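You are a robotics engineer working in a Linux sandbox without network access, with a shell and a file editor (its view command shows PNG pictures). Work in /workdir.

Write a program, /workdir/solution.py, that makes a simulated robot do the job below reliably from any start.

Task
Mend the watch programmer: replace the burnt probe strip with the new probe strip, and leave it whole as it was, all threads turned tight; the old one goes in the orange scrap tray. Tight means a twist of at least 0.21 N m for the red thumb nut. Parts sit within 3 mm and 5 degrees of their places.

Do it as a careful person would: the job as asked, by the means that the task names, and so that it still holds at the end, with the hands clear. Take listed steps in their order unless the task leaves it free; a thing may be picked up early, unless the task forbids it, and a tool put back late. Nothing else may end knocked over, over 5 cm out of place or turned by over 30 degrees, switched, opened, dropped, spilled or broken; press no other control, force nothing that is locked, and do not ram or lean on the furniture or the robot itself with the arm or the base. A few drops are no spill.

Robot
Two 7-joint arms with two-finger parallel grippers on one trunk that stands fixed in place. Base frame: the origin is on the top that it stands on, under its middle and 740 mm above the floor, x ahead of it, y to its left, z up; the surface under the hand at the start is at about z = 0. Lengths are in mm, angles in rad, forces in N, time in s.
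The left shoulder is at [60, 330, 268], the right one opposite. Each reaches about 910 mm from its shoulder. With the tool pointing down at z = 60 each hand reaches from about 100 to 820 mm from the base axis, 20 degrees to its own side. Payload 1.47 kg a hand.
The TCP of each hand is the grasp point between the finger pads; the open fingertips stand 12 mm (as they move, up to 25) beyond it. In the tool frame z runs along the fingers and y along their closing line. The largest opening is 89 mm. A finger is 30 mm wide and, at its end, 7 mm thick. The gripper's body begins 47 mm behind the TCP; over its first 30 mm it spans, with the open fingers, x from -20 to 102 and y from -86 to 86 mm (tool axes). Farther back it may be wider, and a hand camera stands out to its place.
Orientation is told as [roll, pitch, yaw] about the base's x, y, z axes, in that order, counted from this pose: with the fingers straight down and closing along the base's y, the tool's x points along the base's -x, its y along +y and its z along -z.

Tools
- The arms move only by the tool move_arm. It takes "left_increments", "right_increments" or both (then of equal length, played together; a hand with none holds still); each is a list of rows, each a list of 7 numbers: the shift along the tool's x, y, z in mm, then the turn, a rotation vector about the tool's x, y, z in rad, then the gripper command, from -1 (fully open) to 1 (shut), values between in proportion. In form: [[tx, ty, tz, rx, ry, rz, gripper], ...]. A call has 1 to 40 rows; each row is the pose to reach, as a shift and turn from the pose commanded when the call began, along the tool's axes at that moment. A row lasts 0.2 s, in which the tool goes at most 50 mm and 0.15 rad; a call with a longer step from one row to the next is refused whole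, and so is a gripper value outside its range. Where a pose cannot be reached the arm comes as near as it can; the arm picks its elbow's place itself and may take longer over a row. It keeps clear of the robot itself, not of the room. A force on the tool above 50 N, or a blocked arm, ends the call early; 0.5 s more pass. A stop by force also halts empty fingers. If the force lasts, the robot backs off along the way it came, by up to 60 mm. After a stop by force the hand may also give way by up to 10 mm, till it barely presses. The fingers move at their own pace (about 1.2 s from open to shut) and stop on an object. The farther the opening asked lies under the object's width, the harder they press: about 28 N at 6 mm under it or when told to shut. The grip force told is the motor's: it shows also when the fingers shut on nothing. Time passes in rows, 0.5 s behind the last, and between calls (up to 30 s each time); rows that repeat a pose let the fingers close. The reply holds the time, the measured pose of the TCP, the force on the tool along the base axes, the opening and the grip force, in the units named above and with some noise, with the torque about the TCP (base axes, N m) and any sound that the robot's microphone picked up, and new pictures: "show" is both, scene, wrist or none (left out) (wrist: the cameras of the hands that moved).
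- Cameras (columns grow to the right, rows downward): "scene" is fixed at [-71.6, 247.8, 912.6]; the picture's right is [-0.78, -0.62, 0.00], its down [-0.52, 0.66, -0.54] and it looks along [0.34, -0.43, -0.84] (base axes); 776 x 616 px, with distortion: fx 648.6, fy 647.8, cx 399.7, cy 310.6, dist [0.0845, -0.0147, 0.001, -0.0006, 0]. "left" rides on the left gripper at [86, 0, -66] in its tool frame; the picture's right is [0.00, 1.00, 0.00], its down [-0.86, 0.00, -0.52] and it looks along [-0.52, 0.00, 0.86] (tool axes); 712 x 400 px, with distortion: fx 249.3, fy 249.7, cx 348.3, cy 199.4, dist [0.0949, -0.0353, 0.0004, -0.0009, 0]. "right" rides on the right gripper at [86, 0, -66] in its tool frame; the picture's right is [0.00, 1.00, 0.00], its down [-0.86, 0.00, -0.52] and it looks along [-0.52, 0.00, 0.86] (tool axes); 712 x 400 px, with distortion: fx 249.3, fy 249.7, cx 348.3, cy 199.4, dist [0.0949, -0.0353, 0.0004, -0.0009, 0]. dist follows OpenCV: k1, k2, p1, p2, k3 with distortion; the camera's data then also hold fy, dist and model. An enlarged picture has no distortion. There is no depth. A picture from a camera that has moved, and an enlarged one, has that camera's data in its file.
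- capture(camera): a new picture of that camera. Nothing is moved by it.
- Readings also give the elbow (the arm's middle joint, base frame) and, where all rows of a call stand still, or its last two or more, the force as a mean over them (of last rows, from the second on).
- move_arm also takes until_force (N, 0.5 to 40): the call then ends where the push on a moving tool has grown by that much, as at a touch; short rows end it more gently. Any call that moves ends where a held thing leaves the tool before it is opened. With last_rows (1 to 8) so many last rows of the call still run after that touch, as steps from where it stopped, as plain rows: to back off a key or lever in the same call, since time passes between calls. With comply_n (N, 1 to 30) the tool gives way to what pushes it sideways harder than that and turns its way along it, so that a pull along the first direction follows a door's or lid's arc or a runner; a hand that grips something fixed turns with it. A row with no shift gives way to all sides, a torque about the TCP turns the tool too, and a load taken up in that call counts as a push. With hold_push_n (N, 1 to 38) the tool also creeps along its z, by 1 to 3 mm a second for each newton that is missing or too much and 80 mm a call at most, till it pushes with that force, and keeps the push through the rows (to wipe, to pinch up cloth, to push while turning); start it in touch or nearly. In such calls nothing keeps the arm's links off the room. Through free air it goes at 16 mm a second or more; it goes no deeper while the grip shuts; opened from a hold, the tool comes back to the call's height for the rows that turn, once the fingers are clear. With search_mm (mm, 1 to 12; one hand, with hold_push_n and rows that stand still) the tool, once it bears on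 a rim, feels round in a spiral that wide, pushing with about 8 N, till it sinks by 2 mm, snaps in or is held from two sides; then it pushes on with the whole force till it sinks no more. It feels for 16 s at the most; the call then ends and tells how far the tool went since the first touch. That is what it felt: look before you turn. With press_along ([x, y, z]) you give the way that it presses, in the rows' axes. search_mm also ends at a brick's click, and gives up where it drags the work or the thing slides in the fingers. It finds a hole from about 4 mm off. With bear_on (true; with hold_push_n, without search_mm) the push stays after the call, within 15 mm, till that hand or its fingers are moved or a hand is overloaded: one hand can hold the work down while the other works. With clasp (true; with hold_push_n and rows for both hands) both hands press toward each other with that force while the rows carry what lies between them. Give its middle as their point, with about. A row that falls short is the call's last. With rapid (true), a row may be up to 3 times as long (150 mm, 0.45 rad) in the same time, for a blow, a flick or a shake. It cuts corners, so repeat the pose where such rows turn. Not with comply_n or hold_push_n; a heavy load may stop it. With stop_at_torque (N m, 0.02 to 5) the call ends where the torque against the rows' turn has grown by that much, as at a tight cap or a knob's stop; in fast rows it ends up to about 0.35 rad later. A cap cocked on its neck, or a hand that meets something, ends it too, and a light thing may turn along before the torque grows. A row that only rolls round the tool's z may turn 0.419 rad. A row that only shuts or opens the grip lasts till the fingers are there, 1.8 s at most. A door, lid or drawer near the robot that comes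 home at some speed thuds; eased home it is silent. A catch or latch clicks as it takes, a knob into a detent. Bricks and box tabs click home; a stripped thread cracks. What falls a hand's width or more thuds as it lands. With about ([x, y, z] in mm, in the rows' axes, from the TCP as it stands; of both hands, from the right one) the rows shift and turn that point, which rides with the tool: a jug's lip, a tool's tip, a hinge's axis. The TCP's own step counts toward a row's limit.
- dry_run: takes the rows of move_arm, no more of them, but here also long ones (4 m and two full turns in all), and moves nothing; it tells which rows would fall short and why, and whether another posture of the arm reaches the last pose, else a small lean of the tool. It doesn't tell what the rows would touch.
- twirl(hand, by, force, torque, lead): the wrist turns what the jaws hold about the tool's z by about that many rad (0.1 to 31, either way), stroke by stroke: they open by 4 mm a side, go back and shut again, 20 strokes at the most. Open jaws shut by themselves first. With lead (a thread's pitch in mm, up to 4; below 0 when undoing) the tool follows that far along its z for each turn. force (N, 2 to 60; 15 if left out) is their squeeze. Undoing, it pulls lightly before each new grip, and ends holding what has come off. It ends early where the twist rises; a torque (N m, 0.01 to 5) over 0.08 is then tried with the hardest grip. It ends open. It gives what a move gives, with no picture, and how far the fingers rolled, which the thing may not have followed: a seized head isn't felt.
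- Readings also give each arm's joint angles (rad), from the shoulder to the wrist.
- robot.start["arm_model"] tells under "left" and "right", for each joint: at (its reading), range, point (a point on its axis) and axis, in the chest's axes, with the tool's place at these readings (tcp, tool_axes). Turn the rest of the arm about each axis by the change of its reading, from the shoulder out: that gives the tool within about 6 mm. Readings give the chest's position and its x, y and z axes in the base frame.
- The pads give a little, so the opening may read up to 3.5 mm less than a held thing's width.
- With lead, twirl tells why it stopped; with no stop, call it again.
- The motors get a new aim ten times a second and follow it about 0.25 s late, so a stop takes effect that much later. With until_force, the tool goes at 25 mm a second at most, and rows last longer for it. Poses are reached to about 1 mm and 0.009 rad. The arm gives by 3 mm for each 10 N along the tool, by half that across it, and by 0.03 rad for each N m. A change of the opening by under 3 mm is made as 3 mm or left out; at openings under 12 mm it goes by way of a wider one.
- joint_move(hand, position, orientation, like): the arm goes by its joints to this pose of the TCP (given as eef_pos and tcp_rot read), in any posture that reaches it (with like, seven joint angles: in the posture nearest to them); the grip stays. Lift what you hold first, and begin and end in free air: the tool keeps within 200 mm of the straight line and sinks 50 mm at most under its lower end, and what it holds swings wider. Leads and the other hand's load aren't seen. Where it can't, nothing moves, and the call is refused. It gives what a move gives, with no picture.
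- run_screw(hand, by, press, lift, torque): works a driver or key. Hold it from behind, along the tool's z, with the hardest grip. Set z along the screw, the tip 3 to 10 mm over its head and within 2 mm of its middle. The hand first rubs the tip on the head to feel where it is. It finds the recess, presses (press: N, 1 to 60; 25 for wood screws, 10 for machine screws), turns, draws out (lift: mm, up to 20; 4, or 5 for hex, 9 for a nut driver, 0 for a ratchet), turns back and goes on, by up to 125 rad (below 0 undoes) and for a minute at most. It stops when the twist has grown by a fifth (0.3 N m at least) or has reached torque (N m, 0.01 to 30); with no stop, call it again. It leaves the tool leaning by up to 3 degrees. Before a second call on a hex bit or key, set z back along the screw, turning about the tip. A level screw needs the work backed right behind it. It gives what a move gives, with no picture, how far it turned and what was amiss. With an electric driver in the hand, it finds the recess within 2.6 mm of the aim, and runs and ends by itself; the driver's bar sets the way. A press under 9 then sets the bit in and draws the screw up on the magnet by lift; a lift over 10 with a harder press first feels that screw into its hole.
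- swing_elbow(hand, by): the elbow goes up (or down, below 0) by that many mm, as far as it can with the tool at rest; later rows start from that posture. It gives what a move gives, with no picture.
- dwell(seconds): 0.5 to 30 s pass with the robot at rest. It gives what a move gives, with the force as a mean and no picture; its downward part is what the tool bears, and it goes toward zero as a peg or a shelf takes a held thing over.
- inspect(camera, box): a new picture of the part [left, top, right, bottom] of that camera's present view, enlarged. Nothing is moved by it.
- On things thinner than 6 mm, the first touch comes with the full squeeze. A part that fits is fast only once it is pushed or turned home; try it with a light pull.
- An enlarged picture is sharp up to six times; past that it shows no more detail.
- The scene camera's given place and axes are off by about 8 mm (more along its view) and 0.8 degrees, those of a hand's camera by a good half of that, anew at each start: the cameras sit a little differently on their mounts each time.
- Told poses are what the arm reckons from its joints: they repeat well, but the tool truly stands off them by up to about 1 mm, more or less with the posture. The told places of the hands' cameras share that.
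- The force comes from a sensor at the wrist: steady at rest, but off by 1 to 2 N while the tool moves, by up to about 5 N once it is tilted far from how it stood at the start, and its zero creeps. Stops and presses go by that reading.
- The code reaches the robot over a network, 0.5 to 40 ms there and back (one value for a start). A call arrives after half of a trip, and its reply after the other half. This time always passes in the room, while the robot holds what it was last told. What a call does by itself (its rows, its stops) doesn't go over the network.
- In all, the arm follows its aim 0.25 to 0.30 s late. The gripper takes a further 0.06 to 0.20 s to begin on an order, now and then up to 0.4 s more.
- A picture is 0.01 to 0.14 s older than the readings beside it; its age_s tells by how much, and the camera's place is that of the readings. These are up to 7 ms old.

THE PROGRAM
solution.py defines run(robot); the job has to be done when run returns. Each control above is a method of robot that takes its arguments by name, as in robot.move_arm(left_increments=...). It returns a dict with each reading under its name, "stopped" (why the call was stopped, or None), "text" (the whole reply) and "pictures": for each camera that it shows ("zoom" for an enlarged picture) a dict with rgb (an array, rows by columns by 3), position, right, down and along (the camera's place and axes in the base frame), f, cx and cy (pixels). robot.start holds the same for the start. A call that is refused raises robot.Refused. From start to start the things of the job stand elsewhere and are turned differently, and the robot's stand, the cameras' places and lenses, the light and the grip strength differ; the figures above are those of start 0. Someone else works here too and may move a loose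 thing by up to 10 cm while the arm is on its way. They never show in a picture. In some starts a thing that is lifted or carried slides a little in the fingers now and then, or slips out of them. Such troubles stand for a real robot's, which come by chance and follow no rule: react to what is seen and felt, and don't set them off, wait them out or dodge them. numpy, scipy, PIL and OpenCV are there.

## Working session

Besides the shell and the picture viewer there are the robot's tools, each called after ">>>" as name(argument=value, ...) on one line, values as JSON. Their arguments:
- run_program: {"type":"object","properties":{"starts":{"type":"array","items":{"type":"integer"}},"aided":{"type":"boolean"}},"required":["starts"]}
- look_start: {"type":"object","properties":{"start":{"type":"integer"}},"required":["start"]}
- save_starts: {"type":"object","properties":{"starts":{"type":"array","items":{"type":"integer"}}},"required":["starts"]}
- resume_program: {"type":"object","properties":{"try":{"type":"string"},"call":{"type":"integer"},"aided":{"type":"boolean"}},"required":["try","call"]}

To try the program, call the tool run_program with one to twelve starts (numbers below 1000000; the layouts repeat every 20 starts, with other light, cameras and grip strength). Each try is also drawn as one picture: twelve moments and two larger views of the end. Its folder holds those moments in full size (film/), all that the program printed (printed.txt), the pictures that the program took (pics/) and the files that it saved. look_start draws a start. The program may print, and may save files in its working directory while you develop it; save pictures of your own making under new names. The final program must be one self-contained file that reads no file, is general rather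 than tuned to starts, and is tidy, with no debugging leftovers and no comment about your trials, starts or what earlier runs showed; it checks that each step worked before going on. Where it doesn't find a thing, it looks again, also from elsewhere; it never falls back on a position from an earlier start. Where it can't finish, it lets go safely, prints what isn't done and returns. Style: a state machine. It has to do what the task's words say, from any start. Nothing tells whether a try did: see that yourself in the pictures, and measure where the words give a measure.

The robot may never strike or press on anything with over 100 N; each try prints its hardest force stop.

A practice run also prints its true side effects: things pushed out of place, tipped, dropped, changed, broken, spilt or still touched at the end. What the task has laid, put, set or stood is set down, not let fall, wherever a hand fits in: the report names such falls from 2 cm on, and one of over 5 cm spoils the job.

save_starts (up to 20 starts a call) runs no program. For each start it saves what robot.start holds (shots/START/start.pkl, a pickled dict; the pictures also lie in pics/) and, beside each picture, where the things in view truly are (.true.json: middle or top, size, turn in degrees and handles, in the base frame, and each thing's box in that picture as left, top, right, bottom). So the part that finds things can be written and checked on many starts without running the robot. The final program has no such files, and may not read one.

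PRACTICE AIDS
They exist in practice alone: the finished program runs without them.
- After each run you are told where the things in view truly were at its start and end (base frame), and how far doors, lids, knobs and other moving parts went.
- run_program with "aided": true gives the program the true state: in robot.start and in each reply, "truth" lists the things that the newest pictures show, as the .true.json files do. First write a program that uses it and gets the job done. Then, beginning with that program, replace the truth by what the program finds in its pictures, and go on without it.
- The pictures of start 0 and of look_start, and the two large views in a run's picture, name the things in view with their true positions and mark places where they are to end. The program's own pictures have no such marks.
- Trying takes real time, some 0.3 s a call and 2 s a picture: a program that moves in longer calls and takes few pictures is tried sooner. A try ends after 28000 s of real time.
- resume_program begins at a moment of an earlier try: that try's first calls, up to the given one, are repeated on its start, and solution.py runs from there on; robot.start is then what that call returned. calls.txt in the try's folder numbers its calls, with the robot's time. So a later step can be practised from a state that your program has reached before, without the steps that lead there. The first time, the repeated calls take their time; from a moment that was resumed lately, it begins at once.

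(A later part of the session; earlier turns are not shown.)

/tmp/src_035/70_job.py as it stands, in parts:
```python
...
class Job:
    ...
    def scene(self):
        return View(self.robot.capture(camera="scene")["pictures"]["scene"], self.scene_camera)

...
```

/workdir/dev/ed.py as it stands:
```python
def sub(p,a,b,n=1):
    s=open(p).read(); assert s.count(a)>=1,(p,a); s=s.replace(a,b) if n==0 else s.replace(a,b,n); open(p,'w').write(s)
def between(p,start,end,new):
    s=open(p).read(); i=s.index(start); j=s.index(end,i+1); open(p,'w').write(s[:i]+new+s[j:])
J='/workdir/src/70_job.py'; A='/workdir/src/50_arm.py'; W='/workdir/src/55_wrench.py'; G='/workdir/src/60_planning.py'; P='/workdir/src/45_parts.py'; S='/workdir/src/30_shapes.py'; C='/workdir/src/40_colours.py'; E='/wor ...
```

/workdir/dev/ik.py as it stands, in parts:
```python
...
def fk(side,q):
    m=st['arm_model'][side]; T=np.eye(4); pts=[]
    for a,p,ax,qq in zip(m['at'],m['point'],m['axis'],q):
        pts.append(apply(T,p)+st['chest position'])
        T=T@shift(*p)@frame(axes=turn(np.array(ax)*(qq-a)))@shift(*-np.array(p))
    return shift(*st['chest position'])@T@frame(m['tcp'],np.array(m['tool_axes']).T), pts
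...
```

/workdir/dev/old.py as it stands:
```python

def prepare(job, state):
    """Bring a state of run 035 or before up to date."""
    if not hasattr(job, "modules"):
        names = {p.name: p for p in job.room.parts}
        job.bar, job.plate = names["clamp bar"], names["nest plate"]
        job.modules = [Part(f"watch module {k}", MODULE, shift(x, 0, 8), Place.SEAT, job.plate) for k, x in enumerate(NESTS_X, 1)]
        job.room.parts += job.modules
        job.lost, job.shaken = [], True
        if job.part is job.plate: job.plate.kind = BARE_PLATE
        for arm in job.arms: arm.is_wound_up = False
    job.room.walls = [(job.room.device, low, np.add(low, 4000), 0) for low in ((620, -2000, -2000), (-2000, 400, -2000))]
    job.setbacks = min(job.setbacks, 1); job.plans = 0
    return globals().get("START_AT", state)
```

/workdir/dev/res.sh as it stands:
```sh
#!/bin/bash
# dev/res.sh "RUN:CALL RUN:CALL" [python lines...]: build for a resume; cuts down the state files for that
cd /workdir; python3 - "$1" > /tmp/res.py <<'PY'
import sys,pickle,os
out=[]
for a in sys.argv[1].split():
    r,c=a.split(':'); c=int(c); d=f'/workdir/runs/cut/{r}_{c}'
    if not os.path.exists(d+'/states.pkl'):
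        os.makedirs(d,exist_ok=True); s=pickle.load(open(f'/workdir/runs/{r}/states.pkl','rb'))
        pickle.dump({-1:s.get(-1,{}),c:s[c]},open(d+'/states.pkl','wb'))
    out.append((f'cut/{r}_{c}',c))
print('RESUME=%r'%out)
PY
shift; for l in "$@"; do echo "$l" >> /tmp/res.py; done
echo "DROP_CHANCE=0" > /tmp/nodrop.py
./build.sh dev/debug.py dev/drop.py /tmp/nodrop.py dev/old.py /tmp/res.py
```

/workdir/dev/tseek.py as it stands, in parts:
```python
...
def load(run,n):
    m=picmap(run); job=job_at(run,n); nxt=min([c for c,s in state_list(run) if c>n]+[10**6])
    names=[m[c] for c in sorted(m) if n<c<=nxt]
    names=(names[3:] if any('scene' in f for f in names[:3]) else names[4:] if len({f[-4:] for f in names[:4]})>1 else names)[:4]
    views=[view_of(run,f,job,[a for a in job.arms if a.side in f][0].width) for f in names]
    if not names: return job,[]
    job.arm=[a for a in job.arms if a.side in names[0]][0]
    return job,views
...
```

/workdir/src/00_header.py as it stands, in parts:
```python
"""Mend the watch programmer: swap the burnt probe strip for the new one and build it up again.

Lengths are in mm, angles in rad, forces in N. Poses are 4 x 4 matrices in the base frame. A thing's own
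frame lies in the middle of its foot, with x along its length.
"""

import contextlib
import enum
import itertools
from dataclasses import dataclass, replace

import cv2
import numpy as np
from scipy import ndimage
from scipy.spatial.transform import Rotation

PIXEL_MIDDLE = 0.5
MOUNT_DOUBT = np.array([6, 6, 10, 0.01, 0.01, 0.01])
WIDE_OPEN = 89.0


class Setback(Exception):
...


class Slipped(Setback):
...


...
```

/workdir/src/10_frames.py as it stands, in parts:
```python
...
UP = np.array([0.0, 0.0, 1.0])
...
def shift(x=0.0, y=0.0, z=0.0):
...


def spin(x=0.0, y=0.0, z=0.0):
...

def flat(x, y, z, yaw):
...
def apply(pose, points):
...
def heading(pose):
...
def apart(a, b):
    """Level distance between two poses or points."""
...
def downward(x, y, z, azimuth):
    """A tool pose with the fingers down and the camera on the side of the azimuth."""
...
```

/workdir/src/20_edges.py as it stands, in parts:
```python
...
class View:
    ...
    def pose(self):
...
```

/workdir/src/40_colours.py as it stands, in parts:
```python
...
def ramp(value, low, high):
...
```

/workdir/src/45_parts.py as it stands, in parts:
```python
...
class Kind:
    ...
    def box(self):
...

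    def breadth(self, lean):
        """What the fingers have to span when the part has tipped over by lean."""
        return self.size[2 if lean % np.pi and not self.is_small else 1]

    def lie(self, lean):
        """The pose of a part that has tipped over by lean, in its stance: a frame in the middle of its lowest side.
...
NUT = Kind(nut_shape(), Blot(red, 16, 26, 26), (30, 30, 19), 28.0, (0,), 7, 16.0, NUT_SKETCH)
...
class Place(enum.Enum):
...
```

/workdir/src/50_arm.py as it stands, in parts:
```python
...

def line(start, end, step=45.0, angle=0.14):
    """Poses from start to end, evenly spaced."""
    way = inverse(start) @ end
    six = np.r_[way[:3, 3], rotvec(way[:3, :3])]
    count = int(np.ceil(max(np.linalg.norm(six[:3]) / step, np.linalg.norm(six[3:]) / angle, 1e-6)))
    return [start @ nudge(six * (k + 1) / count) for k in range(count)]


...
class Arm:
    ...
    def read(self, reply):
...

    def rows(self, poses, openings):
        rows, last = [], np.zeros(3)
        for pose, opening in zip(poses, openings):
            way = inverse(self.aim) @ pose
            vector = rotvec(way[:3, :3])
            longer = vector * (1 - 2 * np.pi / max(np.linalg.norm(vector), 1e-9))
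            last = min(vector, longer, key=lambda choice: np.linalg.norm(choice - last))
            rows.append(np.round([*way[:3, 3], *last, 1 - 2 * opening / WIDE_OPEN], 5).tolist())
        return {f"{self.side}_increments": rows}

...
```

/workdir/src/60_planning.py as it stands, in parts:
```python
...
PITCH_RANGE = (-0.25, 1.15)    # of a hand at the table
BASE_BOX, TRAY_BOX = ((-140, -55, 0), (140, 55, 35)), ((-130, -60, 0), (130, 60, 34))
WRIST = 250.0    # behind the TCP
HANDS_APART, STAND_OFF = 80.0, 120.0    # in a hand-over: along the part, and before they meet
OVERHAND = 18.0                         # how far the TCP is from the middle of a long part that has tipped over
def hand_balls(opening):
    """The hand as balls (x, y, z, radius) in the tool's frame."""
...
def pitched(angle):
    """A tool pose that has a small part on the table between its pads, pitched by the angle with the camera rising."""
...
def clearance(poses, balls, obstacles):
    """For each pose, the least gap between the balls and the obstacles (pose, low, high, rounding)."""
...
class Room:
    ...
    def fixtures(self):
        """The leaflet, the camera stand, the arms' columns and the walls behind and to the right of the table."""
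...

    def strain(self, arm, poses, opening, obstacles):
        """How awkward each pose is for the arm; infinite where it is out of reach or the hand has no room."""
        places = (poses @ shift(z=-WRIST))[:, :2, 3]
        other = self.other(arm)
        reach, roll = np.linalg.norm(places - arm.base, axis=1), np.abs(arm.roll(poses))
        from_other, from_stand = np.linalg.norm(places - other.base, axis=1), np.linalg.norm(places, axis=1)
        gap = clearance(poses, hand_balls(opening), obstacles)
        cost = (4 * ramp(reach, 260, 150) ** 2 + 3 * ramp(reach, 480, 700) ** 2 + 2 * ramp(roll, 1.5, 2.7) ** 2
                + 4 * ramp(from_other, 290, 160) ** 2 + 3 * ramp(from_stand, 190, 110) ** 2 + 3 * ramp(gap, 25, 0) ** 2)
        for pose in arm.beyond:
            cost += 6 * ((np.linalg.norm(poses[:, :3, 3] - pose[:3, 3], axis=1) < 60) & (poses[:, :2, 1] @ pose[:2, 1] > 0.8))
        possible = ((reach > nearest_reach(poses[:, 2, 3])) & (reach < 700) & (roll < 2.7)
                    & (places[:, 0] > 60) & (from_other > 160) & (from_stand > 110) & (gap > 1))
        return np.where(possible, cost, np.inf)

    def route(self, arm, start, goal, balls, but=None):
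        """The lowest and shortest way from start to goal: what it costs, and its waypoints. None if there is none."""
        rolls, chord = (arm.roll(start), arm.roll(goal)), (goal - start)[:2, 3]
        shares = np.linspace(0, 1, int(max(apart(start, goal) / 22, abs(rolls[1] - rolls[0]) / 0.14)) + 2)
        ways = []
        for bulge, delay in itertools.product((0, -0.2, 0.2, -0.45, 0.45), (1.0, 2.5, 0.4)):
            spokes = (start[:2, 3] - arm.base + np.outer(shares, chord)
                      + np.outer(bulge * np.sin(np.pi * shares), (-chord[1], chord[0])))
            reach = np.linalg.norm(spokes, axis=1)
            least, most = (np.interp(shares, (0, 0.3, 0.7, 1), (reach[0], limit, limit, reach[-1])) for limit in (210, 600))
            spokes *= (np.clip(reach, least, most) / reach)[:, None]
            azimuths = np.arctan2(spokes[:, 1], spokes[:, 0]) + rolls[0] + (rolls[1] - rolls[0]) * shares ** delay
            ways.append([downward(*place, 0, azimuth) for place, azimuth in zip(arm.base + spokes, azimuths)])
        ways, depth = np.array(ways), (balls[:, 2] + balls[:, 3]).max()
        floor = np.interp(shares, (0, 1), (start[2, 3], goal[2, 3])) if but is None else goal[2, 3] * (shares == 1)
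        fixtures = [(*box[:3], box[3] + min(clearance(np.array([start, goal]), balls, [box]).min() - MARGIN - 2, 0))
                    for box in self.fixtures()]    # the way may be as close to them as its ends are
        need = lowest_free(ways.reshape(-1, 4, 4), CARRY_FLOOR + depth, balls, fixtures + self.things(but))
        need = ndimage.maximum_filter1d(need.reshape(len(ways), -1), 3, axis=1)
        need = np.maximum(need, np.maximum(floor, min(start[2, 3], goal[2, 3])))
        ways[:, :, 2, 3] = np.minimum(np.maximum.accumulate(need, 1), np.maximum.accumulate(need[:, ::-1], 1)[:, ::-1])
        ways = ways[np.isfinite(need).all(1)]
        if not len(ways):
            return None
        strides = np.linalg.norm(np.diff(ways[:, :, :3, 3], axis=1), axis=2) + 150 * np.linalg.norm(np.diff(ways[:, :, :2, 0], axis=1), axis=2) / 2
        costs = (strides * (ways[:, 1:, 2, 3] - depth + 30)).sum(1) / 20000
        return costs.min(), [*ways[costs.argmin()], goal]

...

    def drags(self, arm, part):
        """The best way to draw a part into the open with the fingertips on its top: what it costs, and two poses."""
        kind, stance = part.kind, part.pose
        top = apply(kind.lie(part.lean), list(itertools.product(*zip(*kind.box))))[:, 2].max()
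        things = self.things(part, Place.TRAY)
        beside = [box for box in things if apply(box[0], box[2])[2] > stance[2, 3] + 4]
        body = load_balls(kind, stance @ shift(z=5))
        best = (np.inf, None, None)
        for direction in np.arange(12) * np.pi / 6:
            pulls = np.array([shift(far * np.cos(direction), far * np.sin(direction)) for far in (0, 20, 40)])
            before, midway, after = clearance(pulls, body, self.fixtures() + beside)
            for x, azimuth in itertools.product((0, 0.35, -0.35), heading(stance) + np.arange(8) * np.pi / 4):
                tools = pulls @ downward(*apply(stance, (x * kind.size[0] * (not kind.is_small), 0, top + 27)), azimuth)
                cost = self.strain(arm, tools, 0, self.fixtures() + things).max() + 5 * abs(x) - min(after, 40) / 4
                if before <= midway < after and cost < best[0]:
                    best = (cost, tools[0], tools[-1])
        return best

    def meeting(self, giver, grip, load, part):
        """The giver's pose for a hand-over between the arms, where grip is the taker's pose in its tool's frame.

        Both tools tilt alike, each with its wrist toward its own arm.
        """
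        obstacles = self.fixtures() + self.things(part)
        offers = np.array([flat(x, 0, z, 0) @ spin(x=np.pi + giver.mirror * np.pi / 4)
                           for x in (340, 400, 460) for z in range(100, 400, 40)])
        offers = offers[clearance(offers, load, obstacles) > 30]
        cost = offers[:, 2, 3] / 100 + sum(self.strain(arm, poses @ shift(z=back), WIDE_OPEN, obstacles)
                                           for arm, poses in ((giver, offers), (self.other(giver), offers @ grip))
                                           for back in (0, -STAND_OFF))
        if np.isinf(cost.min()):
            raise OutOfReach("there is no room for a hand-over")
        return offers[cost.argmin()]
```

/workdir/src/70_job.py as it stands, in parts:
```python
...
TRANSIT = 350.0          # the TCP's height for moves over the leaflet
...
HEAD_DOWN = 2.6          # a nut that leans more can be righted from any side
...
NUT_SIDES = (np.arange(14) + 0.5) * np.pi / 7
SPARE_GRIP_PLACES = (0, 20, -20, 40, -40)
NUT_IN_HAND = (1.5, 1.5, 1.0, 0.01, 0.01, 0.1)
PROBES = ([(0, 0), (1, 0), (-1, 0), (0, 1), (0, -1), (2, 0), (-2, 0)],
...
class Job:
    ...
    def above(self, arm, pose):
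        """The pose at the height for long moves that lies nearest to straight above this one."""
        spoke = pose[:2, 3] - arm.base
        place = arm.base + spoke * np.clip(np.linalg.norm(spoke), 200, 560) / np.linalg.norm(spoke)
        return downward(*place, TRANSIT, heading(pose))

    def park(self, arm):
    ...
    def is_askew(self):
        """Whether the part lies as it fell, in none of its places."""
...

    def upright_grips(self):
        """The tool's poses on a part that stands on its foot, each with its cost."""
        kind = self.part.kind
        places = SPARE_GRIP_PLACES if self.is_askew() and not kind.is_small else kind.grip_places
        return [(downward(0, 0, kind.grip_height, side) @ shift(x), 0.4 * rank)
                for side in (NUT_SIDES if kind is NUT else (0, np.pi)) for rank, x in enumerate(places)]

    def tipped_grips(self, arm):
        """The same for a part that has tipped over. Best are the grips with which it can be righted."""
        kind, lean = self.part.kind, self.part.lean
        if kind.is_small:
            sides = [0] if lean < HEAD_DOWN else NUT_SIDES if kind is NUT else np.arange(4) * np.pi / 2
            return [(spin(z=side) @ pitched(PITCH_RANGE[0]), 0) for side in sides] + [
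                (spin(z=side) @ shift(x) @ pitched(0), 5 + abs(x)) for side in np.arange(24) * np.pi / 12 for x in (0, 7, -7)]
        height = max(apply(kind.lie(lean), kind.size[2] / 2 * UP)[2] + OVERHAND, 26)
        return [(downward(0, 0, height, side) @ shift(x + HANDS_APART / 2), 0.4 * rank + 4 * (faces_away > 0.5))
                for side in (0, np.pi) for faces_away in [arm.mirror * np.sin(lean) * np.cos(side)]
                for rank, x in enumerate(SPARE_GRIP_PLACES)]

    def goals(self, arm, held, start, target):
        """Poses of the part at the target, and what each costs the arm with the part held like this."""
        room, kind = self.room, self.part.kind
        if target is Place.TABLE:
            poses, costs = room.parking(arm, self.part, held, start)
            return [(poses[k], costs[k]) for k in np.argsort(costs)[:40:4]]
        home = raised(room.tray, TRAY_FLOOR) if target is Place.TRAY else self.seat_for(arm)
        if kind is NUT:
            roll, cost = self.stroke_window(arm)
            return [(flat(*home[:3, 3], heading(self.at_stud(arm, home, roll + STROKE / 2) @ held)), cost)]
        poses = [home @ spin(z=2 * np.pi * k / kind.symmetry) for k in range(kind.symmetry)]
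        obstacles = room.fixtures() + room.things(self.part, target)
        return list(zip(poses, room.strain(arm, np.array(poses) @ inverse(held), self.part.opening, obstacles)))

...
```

View /workdir/runs/041_start2/film.png

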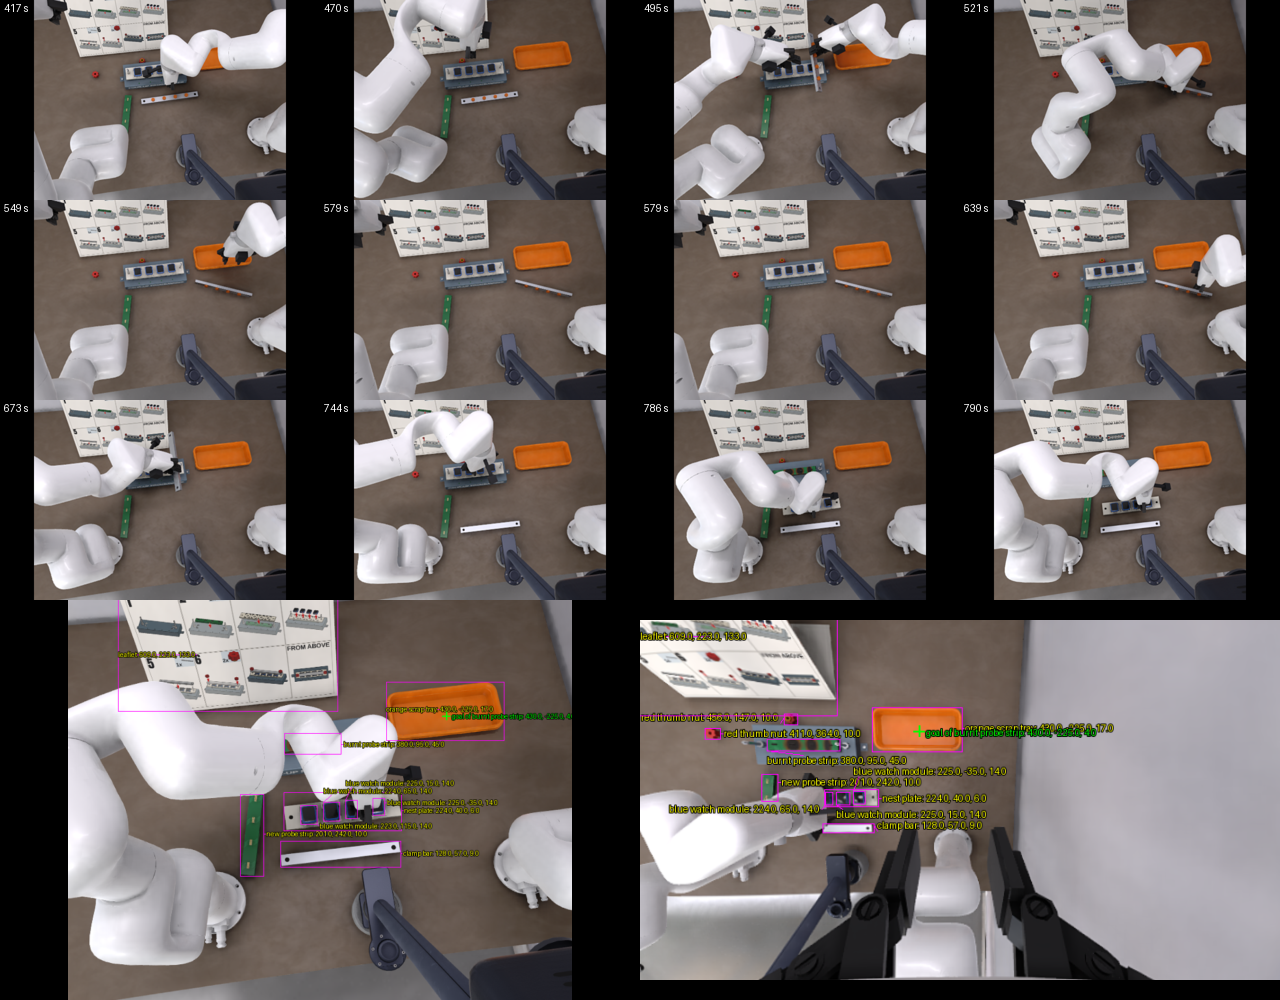

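```bash
cd /workdir && grep "blocked" runs/041_start2/log.txt | sed 's/.*measured one//'; grep -c blocked runs/03[78]_*/log.txt | tr '\n' ' '; python3 - <<'EOF'
import sys; sys.path.insert(0,'dev')
from ik import *
import json,glob
np.set_printoptions(precision=0,suppress=True,linewidth=200)
T,p=fk('right',[0.752,-0.607,0,2.5,0,1.2,0]); print(np.array(p), T[:3,3])
for s in range(20):
    t=json.load(open(glob.glob(f'/workdir/shots/{s}/pics/*scene.true.json')[0]))
    t=t['things'] if isinstance(t,dict) and 'things' in t else t
    b=[x for x in t if x['name']=='clamp bar'][0]
    c=np.array(b.get('centre') or b.get('middle'))[:2]; yaw=np.radians(b.get('turn',b.get('turn_deg',b.get('yaw',0))))
    u=np.array([np.cos(yaw),np.sin(yaw)]); u=u if u[1]<0 else -u; v=np.array([-u[1],u[0]])
    print(s,c,round(np.degrees(yaw)),'right wall from right base',round(620-(np.array([60,-330])-c)@u),'back wall from left base',round(400-(np.array([60,330])-c)@v))
EOF
```

```text
 ([-23.1, -425.2, 538.0], [0.752, -0.607, -0.239, 2.646, -0.159, 1.094, 0.01])
 ([-30.1, -422.0, 536.0], [0.702, -0.62, -0.236, 2.69, -0.161, 1.065, -0.246])
 ([-34.0, -421.0, 535.2], [0.674, -0.627, -0.237, 2.679, -0.162, 1.079, 0.176])
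 ([-30.1, -421.1, 536.9], [0.688, -0.614, -0.255, 2.684, -0.173, 1.061, -0.23])
runs/037_start20/log.txt:0 runs/037_start21/log.txt:0 runs/038_start21/log.txt:0 runs/038_start22/log.txt:0 runs/038_start23/log.txt:0 runs/038_start24/log.txt:0 runs/038_start25/log.txt:0 runs/038_start26/log.txt:0 runs/038_start27/log.txt:0 runs/038_start28/log.txt:0 runs/038_start29/log.txt:0 runs/038_start30/log.txt:0 runs/038_start31/log.txt:20 runs/038_start32/log.txt:0 [[  60. -330.  268.]
 [  60. -330.  268.]
 [ -62. -444.  509.]
 [ -31. -415.  539.]
 [ 224. -176.  504.]
 [ 224. -176.  504.]
 [ 283. -121.  410.]] [ 289. -116.  261.]
0 [ 230. -105.] -90 right wall from right base 395 back wall from left base 570
1 [280. -55.] -90 right wall from right base 345 back wall from left base 620
2 [380.  95.] -90 right wall from right base 195 back wall from left base 720
3 [ 230. -205.] -90 right wall from right base 495 back wall from left base 570
4 [230. -55.] -90 right wall from right base 345 back wall from left base 570
5 [280.  -5.] -90 right wall from right base 295 back wall from left base 620
6 [230. -55.] -90 right wall from right base 345 back wall from left base 570
7 [ 280. -155.] -90 right wall from right base 445 back wall from left base 620
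8 [280.  -5.] -90 right wall from right base 295 back wall from left base 620
9 [ 280. -105.] -90 right wall from right base 395 back wall from left base 620
10 [230. -55.] -90 right wall from right base 345 back wall from left base 570
11 [308. -53.] -45 right wall from right base 599 back wall from left base 305
12 [ 330. -155.] -90 right wall from right base 445 back wall from left base 670
13 [ 230. -205.] -90 right wall from right base 495 back wall from left base 570
14 [ 230. -205.] -90 right wall from right base 495 back wall from left base 570
15 [ 280. -105.] -90 right wall from right base 395 back wall from left base 620
16 [ 280. -155.] -90 right wall from right base 445 back wall from left base 620
17 [330.  45.] -90 right wall from right base 245 back wall from left base 670
18 [330.  45.] -90 right wall from right base 245 back wall from left base 670
19 [343. -18.] -45 right wall from right base 599 back wall from left base 354
```

```bash
cd /workdir && python3 - <<'EOF'
exec(open('dev/ed.py').read())
sub(A,'''    def rows(self, poses, openings):''','''    def elbow(self, poses):
        """Poses at the elbow's place for these poses of the tool, if it stands straight above the arm."""
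        wrists = poses @ shift(z=-WRIST)
        out, up = np.linalg.norm(wrists[:, :2, 3] - self.base, axis=1) - WRIST_OFFSET, wrists[:, 2, 3] - SHOULDER
        span = np.hypot(out, up)
        bend = np.arccos(np.clip((span ** 2 + UPPER_ARM ** 2 - FOREARM ** 2) / (2 * span * UPPER_ARM), -1, 1))
        return np.array([flat(*self.base, SHOULDER, bearing) @ spin(y=-rise) @ shift(UPPER_ARM)
                         for bearing, rise in zip(self.bearing(wrists), np.arctan2(up, out) + bend)])

    def rows(self, poses, openings):''')
sub(A,'''def line(start, end''','''SHOULDER, UPPER_ARM, FOREARM = 268.0, 297.0, 351.0
WRIST, WRIST_OFFSET = 250.0, 76.0    # behind the TCP, and aside from the tool's axis


def line(start, end''')
sub(G,'''WRIST = 250.0    # behind the TCP
''','')
sub(G,'''    def strain(self, arm, poses, opening, obstacles):''','''    def cramp(self, arm, poses):
        """How near to a wall the elbow comes at each pose: from 0 for clear of it to 1 for touching it."""
        return ramp(clearance(arm.elbow(poses), np.array([[0, 0, 0, 115.0]]), self.walls), 30, 0)

    def strain(self, arm, poses, opening, obstacles):''')
sub(G,'''        return np.where(possible, cost, np.inf)''','''        cramp = np.ones(len(poses))
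        cramp[possible] = self.cramp(arm, poses[possible])
        return np.where(cramp < 1, cost + 3 * cramp, np.inf)''')
sub(G,'''        costs = (strides * (ways[:, 1:, 2, 3] - depth + 30)).sum(1) / 20000
''','''        costs = (strides * (ways[:, 1:, 2, 3] - depth + 30)).sum(1) / 20000 + [self.cramp(arm, way).sum() for way in ways]
''')
sub(J,'''        spoke = pose[:2, 3] - arm.base
        place = arm.base + spoke * np.clip(np.linalg.norm(spoke), 200, 560) / np.linalg.norm(spoke)
        return downward(*place, TRANSIT, heading(pose))
''','''        spoke, reach = pose[:2, 3] - arm.base, apart(pose, arm.base)
        poses = np.array([downward(*(arm.base + spoke * np.clip(reach, least, 560) / reach), TRANSIT, heading(pose))
                          for least in range(200, 440, 40)])
        return poses[self.room.cramp(arm, poses).argmin()]
''')
EOF
grep -n "def ramp" -A4 src/40_colours.py
```

```text
8:def ramp(value, low, high):
9-    return np.clip((value - low) / (high - low), 0, 1)
10-
11-
12-def table_colour(view):
```

```bash
cd /workdir && python3 - <<'EOF'
exec(open('dev/ed.py').read())
between(A,'    def elbow(self, poses):','    def rows(self','''    def elbow(self, poses):
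        """These poses of the tool, moved to where the elbow is with them if it stands straight above the arm."""
        wrists = poses @ shift(z=-WRIST)
        out, up = np.linalg.norm(wrists[:, :2, 3] - self.base, axis=1) - WRIST_OFFSET, wrists[:, 2, 3] - SHOULDER
        span, bearing = np.hypot(out, up), self.bearing(wrists)
        rise = np.arctan2(up, out) + np.arccos(np.clip((span ** 2 + UPPER_ARM ** 2 - FOREARM ** 2) / (2 * span * UPPER_ARM), -1, 1))
        upper_arms = np.column_stack([np.cos(rise) * np.cos(bearing), np.cos(rise) * np.sin(bearing), np.sin(rise)])
        wrists[:, :3, 3] = np.r_[self.base, SHOULDER] + UPPER_ARM * upper_arms
        return wrists

''')
sub(G,'''        cramp = np.ones(len(poses))
        cramp[possible] = self.cramp(arm, poses[possible])
        return np.where(cramp < 1, cost + 3 * cramp, np.inf)''','''        return np.where(possible & (cramp < 1), cost + 3 * cramp, np.inf)''')
sub(G,'''        gap = clearance(poses, hand_balls(opening), obstacles)
        cost = (4''','''        gap, cramp = clearance(poses, hand_balls(opening), obstacles), self.cramp(arm, poses)
        cost = (4''')
EOF
dev/res.sh "035_start0:205 035_start2:188 035_start5:154 035_start8:159" 'STOP = lambda job, state: state is State.SIGHT and job.part.kind is BURNT_STRIP'; python3 dev/lint.py | grep -v "undefined attr \(start\|joint_move\|value\|move_arm\|Refused\|dry_run\|capture\) "; cat dev/lint.py | head -40
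```

```text
"""Crude static check: attribute names that nothing defines; names that nothing uses; long lines."""
import ast, sys, builtins, glob, numpy as np, cv2, scipy.ndimage, itertools, enum, contextlib
from scipy.spatial.transform import Rotation
src=''.join(open(f).read() for f in sorted(glob.glob('/workdir/src/*.py')))
tree=ast.parse(src); ns={}; exec(src,ns)
defined=set(); used_attr={}; loads=set(); stores=set()
for n in ast.walk(tree):
    if isinstance(n,(ast.FunctionDef,ast.ClassDef)): defined.add(n.name); stores.add(n.name)
    if isinstance(n,ast.arg): stores.add(n.arg)
    if isinstance(n,ast.ExceptHandler) and n.name: stores.add(n.name)
    if isinstance(n,ast.Attribute):
        if isinstance(n.ctx,ast.Store): defined.add(n.attr)
        else: used_attr.setdefault(n.attr,n.lineno)
        if isinstance(n.value,ast.Name) and n.value.id in ns and n.value.id[0].isupper() and not hasattr(ns[n.value.id],n.attr): print('no attr',n.value.id,n.attr,n.lineno)
    if isinstance(n,ast.Name):
        (stores if isinstance(n.ctx,ast.Store) else loads).add(n.id)
    if isinstance(n,ast.ClassDef):
        for b in n.body:
            for t in ast.walk(b) if isinstance(b,(ast.Assign,ast.AnnAssign)) else ():
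                if isinstance(t,ast.Name) and isinstance(t.ctx,ast.Store): defined.add(t.id)
ext=set().union(*(dir(o) for o in (np,np.ndarray,np.linalg,cv2,scipy.ndimage,itertools,enum,contextlib,Rotation,str,list,set,dict)))
for a,l in used_attr.items():
    if a not in defined and a not in ext: print('undefined attr',a,l)
for a in loads-stores-set(ns)-set(dir(builtins)): print('undefined name',a)
states={s.name.lower() for s in ns['State']}
for a in sorted((stores|defined)-loads-set(used_attr)-states):
    if not a.startswith('_'): print('unused',a)
kind_attrs=set(dir(ns['NUT'])); part_attrs=set(dir(ns['Part']('a',ns['NUT'],None)))
for n in ast.walk(tree):
    if isinstance(n,ast.Attribute):
        o=n.value.id if isinstance(n.value,ast.Name) else n.value.attr if isinstance(n.value,ast.Attribute) else None
        if o=='kind' and n.attr not in kind_attrs: print('kind.',n.attr,n.lineno)
        if o in('part','plate','module','bar','new') and n.attr not in part_attrs: print('part.',n.attr,n.lineno)
if len(sys.argv)>1:
    for k,l in enumerate(src.split('\n'),1):
        if len(l)>120: print('long',k,len(l),l.strip()[:50])
```

>>> resume_program(try="035_start0", call=205, aided=true)

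```text
start 0: the program ran to its end; ended at 3130 s after 777 calls; force stops 0; side effects: none; picture: runs/042_start0/film.png
truly, at the start (base frame, mm): new probe strip middle [305.0, 151.0, 10.0], turned -171.0 degrees; nest plate middle [230.0, -105.0, 53.0], turned -90.0 degrees; clamp bar middle [230.0, -105.0, 75.0], turned -90.0 degrees; blue watch module middle [230.0, -30.0, 60.0], turned -90.0 degrees; blue watch module middle [230.0, -80.0, 60.0], turned -90.0 degrees; blue watch module middle [230.0, -130.0, 60.0], turned -90.0 degrees; blue watch module middle [230.0, -180.0, 60.0], turned -90.0 degrees; red thumb nut middle [230.0, 10.0, 93.0], turned -90.0 degrees; red thumb nut middle [230.0, -220.0, 93.0], turned -90.0 degrees; orange scrap tray top [280.0, -425.0, 4.0], turned -90.0 degrees; leaflet middle [497.0, -151.0, 133.0], turned -93.0 degrees; orange scrap tray middle [280.0, -425.0, 17.0], turned -90.0 degrees
truly, at the end (base frame, mm): new probe strip middle [305.0, 151.0, 10.0], turned -171.0 degrees; nest plate middle [230.0, -105.0, 53.0], turned -90.0 degrees; clamp bar middle [303.0, -52.0, 12.0], turned -90.0 degrees; blue watch module middle [229.0, -30.0, 61.0], turned -90.0 degrees; blue watch module middle [229.0, -80.0, 61.0], turned -90.0 degrees; blue watch module middle [230.0, -130.0, 61.0], turned -90.0 degrees; blue watch module middle [230.0, -180.0, 61.0], turned -90.0 degrees; red thumb nut middle [366.0, 457.0, 10.0], turned 0.0 degrees; red thumb nut middle [159.0, -551.0, 10.0], turned 78.0 degrees; orange scrap tray top [280.0, -425.0, 4.0], turned -90.0 degrees
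SUMMARY exam True None lean 1.6 tilt 0.49 [298. -67.  15.] ([303.0, -52.0, 12.0], 56)
SUMMARY calls 982 clock 3130 MB 253 left ['clamp bar on the table']
```

```bash
cd /workdir && grep -v "   fit" runs/042_start0/log.txt | cut -c1-160 | head -70; grep -c . runs/042_start0/log.txt
```

```text
resumed cut/035_start0_205 205 miss 0.4
[205 0s] FIND  
   way 58 0.24 [292.74 -53.74   1.33] 89 0.21 -1.6
   way 33 0.24 [286.44 -55.03   2.56] 89 0.2 1.6
SUMMARY exam True None lean -1.6 tilt 0.21 [295. -54.  13.] ([298.0, -52.0, 12.0], 90)
[213 478s] DRAG  
[223 527s] FIND  
   way 27 0.8 [303.88 -49.13  -3.17] 89 0.02 1.6
SUMMARY exam True None lean 1.6 tilt 0.00 [304. -49.  12.] ([305.0, -52.0, 12.0], 56)
[234 548s] DRAG  
[244 595s] FIND  
SUMMARY exam False None lean 1.6 tilt 0.00 [304. -49.  12.] ([305.0, -52.0, 12.0], 56)
[255 616s] SEARCH  
SUMMARY exam False None lean 1.6 tilt 0.00 [304. -49.  12.] ([305.0, -52.0, 12.0], 56)
SUMMARY exam False None lean 1.6 tilt 0.00 [304. -49.  12.] ([305.0, -52.0, 12.0], 56)
SUMMARY exam False None lean 1.6 tilt 0.00 [304. -49.  12.] ([305.0, -52.0, 12.0], 56)
Setback in SEARCH: the clamp bar is nowhere to be seen
[296 754s] RECOVER  
[298 777s] FIND  
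SUMMARY exam False None lean 1.6 tilt 0.00 [304. -49.  12.] ([305.0, -52.0, 12.0], 56)
[306 797s] SEARCH  
SUMMARY exam False None lean 1.6 tilt 0.00 [304. -49.  12.] ([305.0, -52.0, 12.0], 56)
   way 33 1.0 [303.03 -49.33   0.71] 89 0.11 0
   way 30 0.8 [295.43 -61.14   2.74] 89 0.38 1.6
   way 34 0.8 [297.91 -61.56   2.89] 89 0.56 -1.6
SUMMARY exam True None lean -1.6 tilt 0.56 [304. -62.  13.] ([305.0, -52.0, 12.0], 56)
[347 943s] DRAG  
[357 990s] FIND  
   way 40 0.8 [293.06 -53.97   1.51] 89 0.17 -1.6
   way 19 0.24 [285.35 -67.1    3.27] 89 0.21 1.6
SUMMARY exam True None lean -1.6 tilt 0.17 [295. -54.  13.] ([297.0, -52.0, 12.0], 90)
[368 1011s] DRAG  
[378 1062s] FIND  
   way 29 0.8 [296.85 -44.38   3.02] 89 0.57 -1.6
SUMMARY exam True None lean -1.6 tilt 0.57 [303. -45.  13.] ([304.0, -52.0, 12.0], 56)
[389 1082s] DRAG  
[399 1129s] FIND  
SUMMARY exam False None lean -1.6 tilt 0.57 [303. -45.  13.] ([304.0, -52.0, 12.0], 56)
[410 1150s] SEARCH  
SUMMARY exam False None lean -1.6 tilt 0.57 [303. -45.  13.] ([304.0, -52.0, 12.0], 56)
SUMMARY exam False None lean -1.6 tilt 0.57 [303. -45.  13.] ([304.0, -52.0, 12.0], 56)
SUMMARY exam False None lean -1.6 tilt 0.57 [303. -45.  13.] ([304.0, -52.0, 12.0], 56)
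Setback in SEARCH: the clamp bar is nowhere to be seen
[451 1294s] RECOVER  
[453 1317s] FIND  
   way 26 0.8 [296.76 -68.88   3.07] 89 0.57 -1.6
SUMMARY exam True None lean -1.6 tilt 0.57 [303. -69.  13.] ([304.0, -52.0, 12.0], 56)
[461 1338s] DRAG  
[471 1385s] FIND  
SUMMARY exam False None lean -1.6 tilt 0.57 [303. -69.  13.] ([304.0, -52.0, 12.0], 56)
[482 1406s] SEARCH  
SUMMARY exam False None lean -1.6 tilt 0.57 [303. -69.  13.] ([304.0, -52.0, 12.0], 56)
   way 37 0.24 [300.69 -51.17  -6.32] 89 0.08 1.6
   way 27 0.8 [304.52 -48.59   1.33] 90 0.25 -1.6
   way 30 0.8 [294.38 -52.03   3.27] 89 0.45 1.6
SUMMARY exam True None lean 1.6 tilt 0.45 [300. -52.  14.] ([304.0, -52.0, 12.0], 56)
[523 1551s] DRAG  
[533 1599s] FIND  
   way 26 0.8 [296.82 -62.06   3.12] 89 0.57 -1.6
SUMMARY exam True None lean -1.6 tilt 0.57 [303. -62.  13.] ([304.0, -52.0, 12.0], 56)
[544 1620s] DRAG  
[554 1668s] FIND  
   way 34 0.8 [291.2  -52.94   1.69] 90 0.4 1.6
   way 29 0.24 [291.48 -54.18   1.1 ] 90 0.18 -1.6
   way 25 0.24 [283.88 -42.78   3.05] 90 0.23 1.6
SUMMARY exam True None lean 1.6 tilt 0.40 [296. -53.  13.] ([296.0, -52.0, 12.0], 90)
[565 1690s] DRAG  
[575 1740s] FIND  
SUMMARY exam False None lean 1.6 tilt 0.40 [296. -53.  13.] ([303.0, -52.0, 12.0], 56)
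[586 1762s] SEARCH  
1240
```

View /workdir/runs/042_start0/film.png

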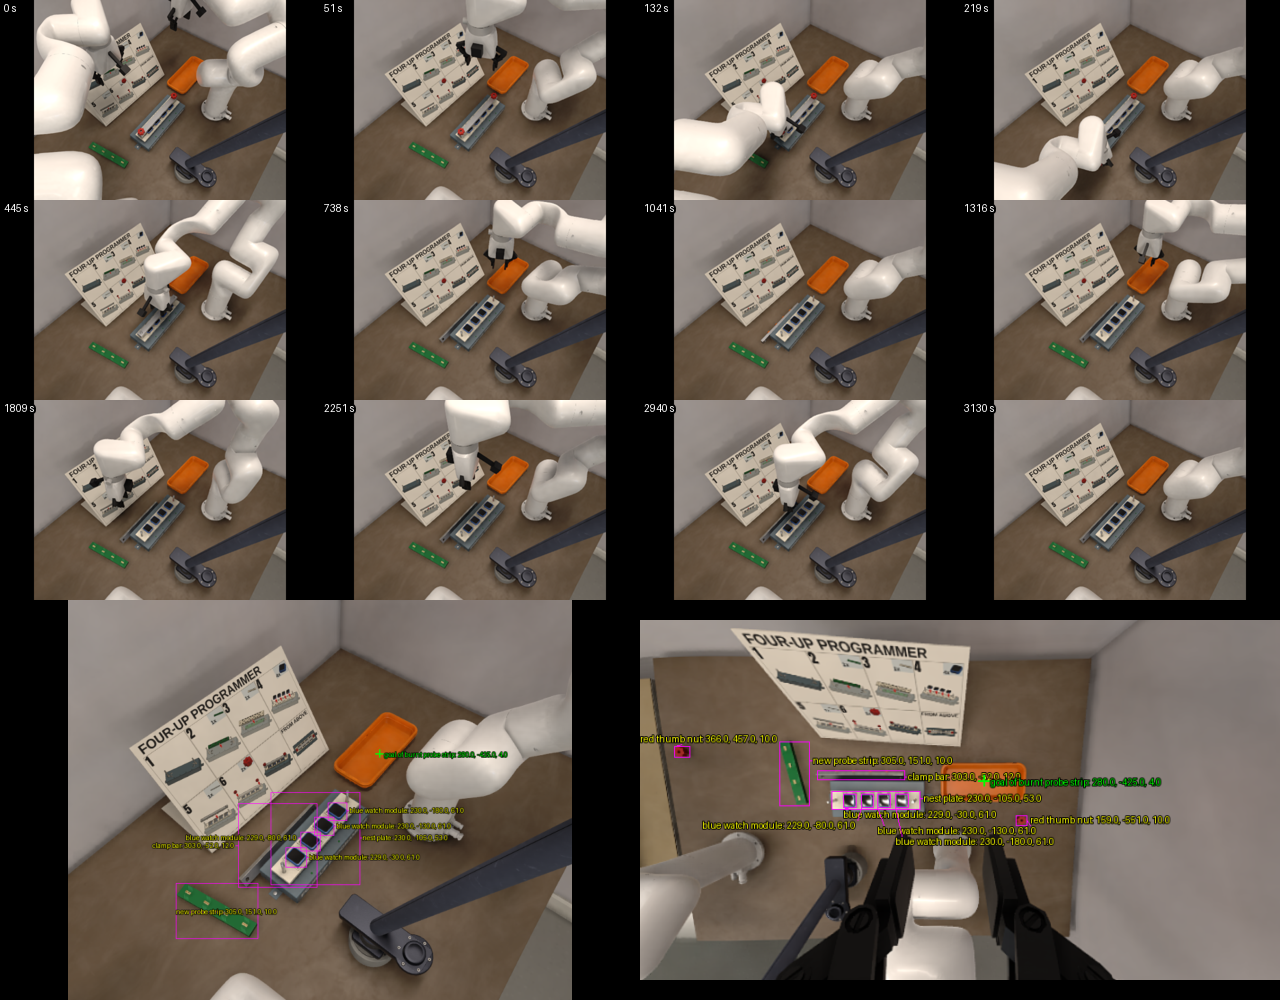

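```bash
cd /workdir && python3 - <<'EOF'
exec(open('dev/ed.py').read())
between(J,'    def upright_grips(self):','    def goals(','''    def upright_grips(self):
        """The tool's poses on a part that stands on its foot, each with its cost."""
        kind = self.part.kind
        places = kind.places_round(0) if self.is_askew() and not kind.is_small else kind.grip_places
        return [(downward(0, 0, kind.grip_height, side) @ shift(x), 0.4 * rank)
                for side in (NUT_SIDES if kind is NUT else (0, np.pi)) for rank, x in enumerate(places)]

    def tipped_grips(self, arm):
        """The same for a part that has tipped over. Best are the grips with which it can be righted."""
        kind, lean = self.part.kind, self.part.lean
        if kind.is_small:
            sides = [0] if lean < HEAD_DOWN else NUT_SIDES if kind is NUT else np.arange(4) * np.pi / 2
            plain = itertools.product(np.arange(24) * np.pi / 12, (0, 7, -7))
            return ([(spin(z=side) @ pitched(PITCH_RANGE[0]), 0) for side in sides]
                    + [(spin(z=side) @ shift(x) @ pitched(0), 5 + abs(x)) for side, x in plain])
        height = max(apply(kind.lie(lean), kind.size[2] / 2 * UP)[2] + OVERHAND, 26)
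        faces_away = {side: arm.mirror * np.sin(lean) * np.cos(side) > 0.5 for side in (0, np.pi)}
        return [(downward(0, 0, height, side) @ shift(x), 0.4 * rank + 4 * faces_away[side])
                for side in faces_away for rank, x in enumerate(kind.places_round(HANDS_APART / 2))]

''')
sub(J,'''SPARE_GRIP_PLACES = (0, 20, -20, 40, -40)
''','')
sub(P,'''    def breadth(self, lean):''','''    def places_round(self, best):
        """All places along it where the fingers can take it, the nearest to the best one first."""
        return sorted((x for x in range(-120, 121, 20) if abs(x) < self.size[0] / 2 - 5), key=lambda x: abs(x - best))

    def breadth(self, lean):''')
between(G,'    def drags(self, arm, part):','    def meeting(','''    def drags(self, arm, part):
        """The best way to draw a part into the open with the fingertips on its top: what it costs, and two poses."""
        kind, stance = part.kind, part.pose
        top = apply(kind.lie(part.lean), list(itertools.product(*zip(*kind.box))))[:, 2].max()
        things = self.things(part, Place.TRAY)
        beside = self.fixtures() + [box for box in things if apply(box[0], box[2])[2] > stance[2, 3] + 4]
        feet = np.array([stance @ shift(*foot) @ shift(z=5) for foot in kind.underside])
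        is_on_edge = kind.breadth(part.lean) < kind.size[1]    # then it would only rock when drawn sideways
        best = (np.inf, None, None)
        for direction in heading(stance) + np.linspace(0, 2 * np.pi, 2 if is_on_edge else 12, endpoint=False):
            pulls = np.array([shift(far * np.cos(direction), far * np.sin(direction)) for far in (0, 25, 50)])
            gaps = np.array([np.minimum(clearance(pull @ feet, np.zeros((1, 4)), beside), 40) for pull in pulls])
            if gaps.min() < gaps[0].min() - 3:
                continue
            for x, azimuth in itertools.product((0, 0.35, -0.35), heading(stance) + np.arange(8) * np.pi / 4):
                tools = pulls @ downward(*apply(stance, (x * kind.size[0] * (not kind.is_small), 0, top + 27)), azimuth)
                cost = self.strain(arm, tools, 0, self.fixtures() + things).max() + 5 * abs(x) - gaps[-1].mean() / 2
                best = min(best, (cost, tools[0], tools[-1]), key=lambda way: way[0])
        return best

''')
EOF
dev/res.sh "035_start0:205 035_start5:154 035_start8:159 035_start10:186 033_start1:175" 'STOP = lambda job, state: state is State.SIGHT and job.part.kind is BURNT_STRIP or job.plans > 6 or job.setbacks > 4'; sed -i 's/if a not in defined and a not in ext:/if a not in defined and a not in ext and a not in ("start","joint_move","value","move_arm","Refused","dry_run","capture"):/' dev/lint.py; python3 dev/lint.py
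```

```text
(no output)
```

>>> resume_program(try="035_start8", call=159, aided=true)

```text
start 8: the program ran to its end; ended at 893 s after 248 calls; force stops 0; side effects: none; picture: runs/043_start8/film.png
truly, at the start (base frame, mm): new probe strip middle [286.0, 312.0, 10.0], turned -95.0 degrees; nest plate middle [280.0, -5.0, 53.0], turned -90.0 degrees; clamp bar middle [280.0, -5.0, 75.0], turned -90.0 degrees; blue watch module middle [280.0, 70.0, 60.0], turned -90.0 degrees; blue watch module middle [280.0, 20.0, 60.0], turned -90.0 degrees; blue watch module middle [280.0, -30.0, 60.0], turned -90.0 degrees; blue watch module middle [280.0, -80.0, 60.0], turned -90.0 degrees; red thumb nut middle [280.0, 110.0, 93.0], turned -90.0 degrees; red thumb nut middle [280.0, -120.0, 93.0], turned -90.0 degrees; orange scrap tray top [330.0, -325.0, 4.0], turned -90.0 degrees; leaflet middle [508.0, 64.0, 133.0], turned -101.0 degrees; orange scrap tray middle [330.0, -325.0, 17.0], turned -90.0 degrees
truly, at the end (base frame, mm): new probe strip middle [286.0, 312.0, 10.0], turned -95.0 degrees; nest plate middle [280.0, -5.0, 53.0], turned -90.0 degrees; clamp bar middle [372.0, 29.0, 9.0], turned -94.0 degrees; blue watch module middle [275.0, 70.0, 62.0], turned -88.0 degrees; blue watch module middle [280.0, 20.0, 61.0], turned -90.0 degrees; blue watch module middle [280.0, -30.0, 61.0], turned -90.0 degrees; blue watch module middle [274.0, -78.0, 62.0], turned -89.0 degrees; red thumb nut middle [160.0, 104.0, 10.0], turned 170.0 degrees; red thumb nut middle [225.0, -504.0, 10.0], turned 125.0 degrees; orange scrap tray top [330.0, -325.0, 4.0], turned -90.0 degrees; orange scrap tray middle [330.0, -325.0, 17.0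], turned -90.0 degrees; leaflet middle [508.0, 64.0, 133.0], turned -101.0 degrees
Setback in SEARCH: the watch module 1 is nowhere to be seen
SUMMARY calls 407 clock 893 MB 228 left ['watch module 1 on the table']
```

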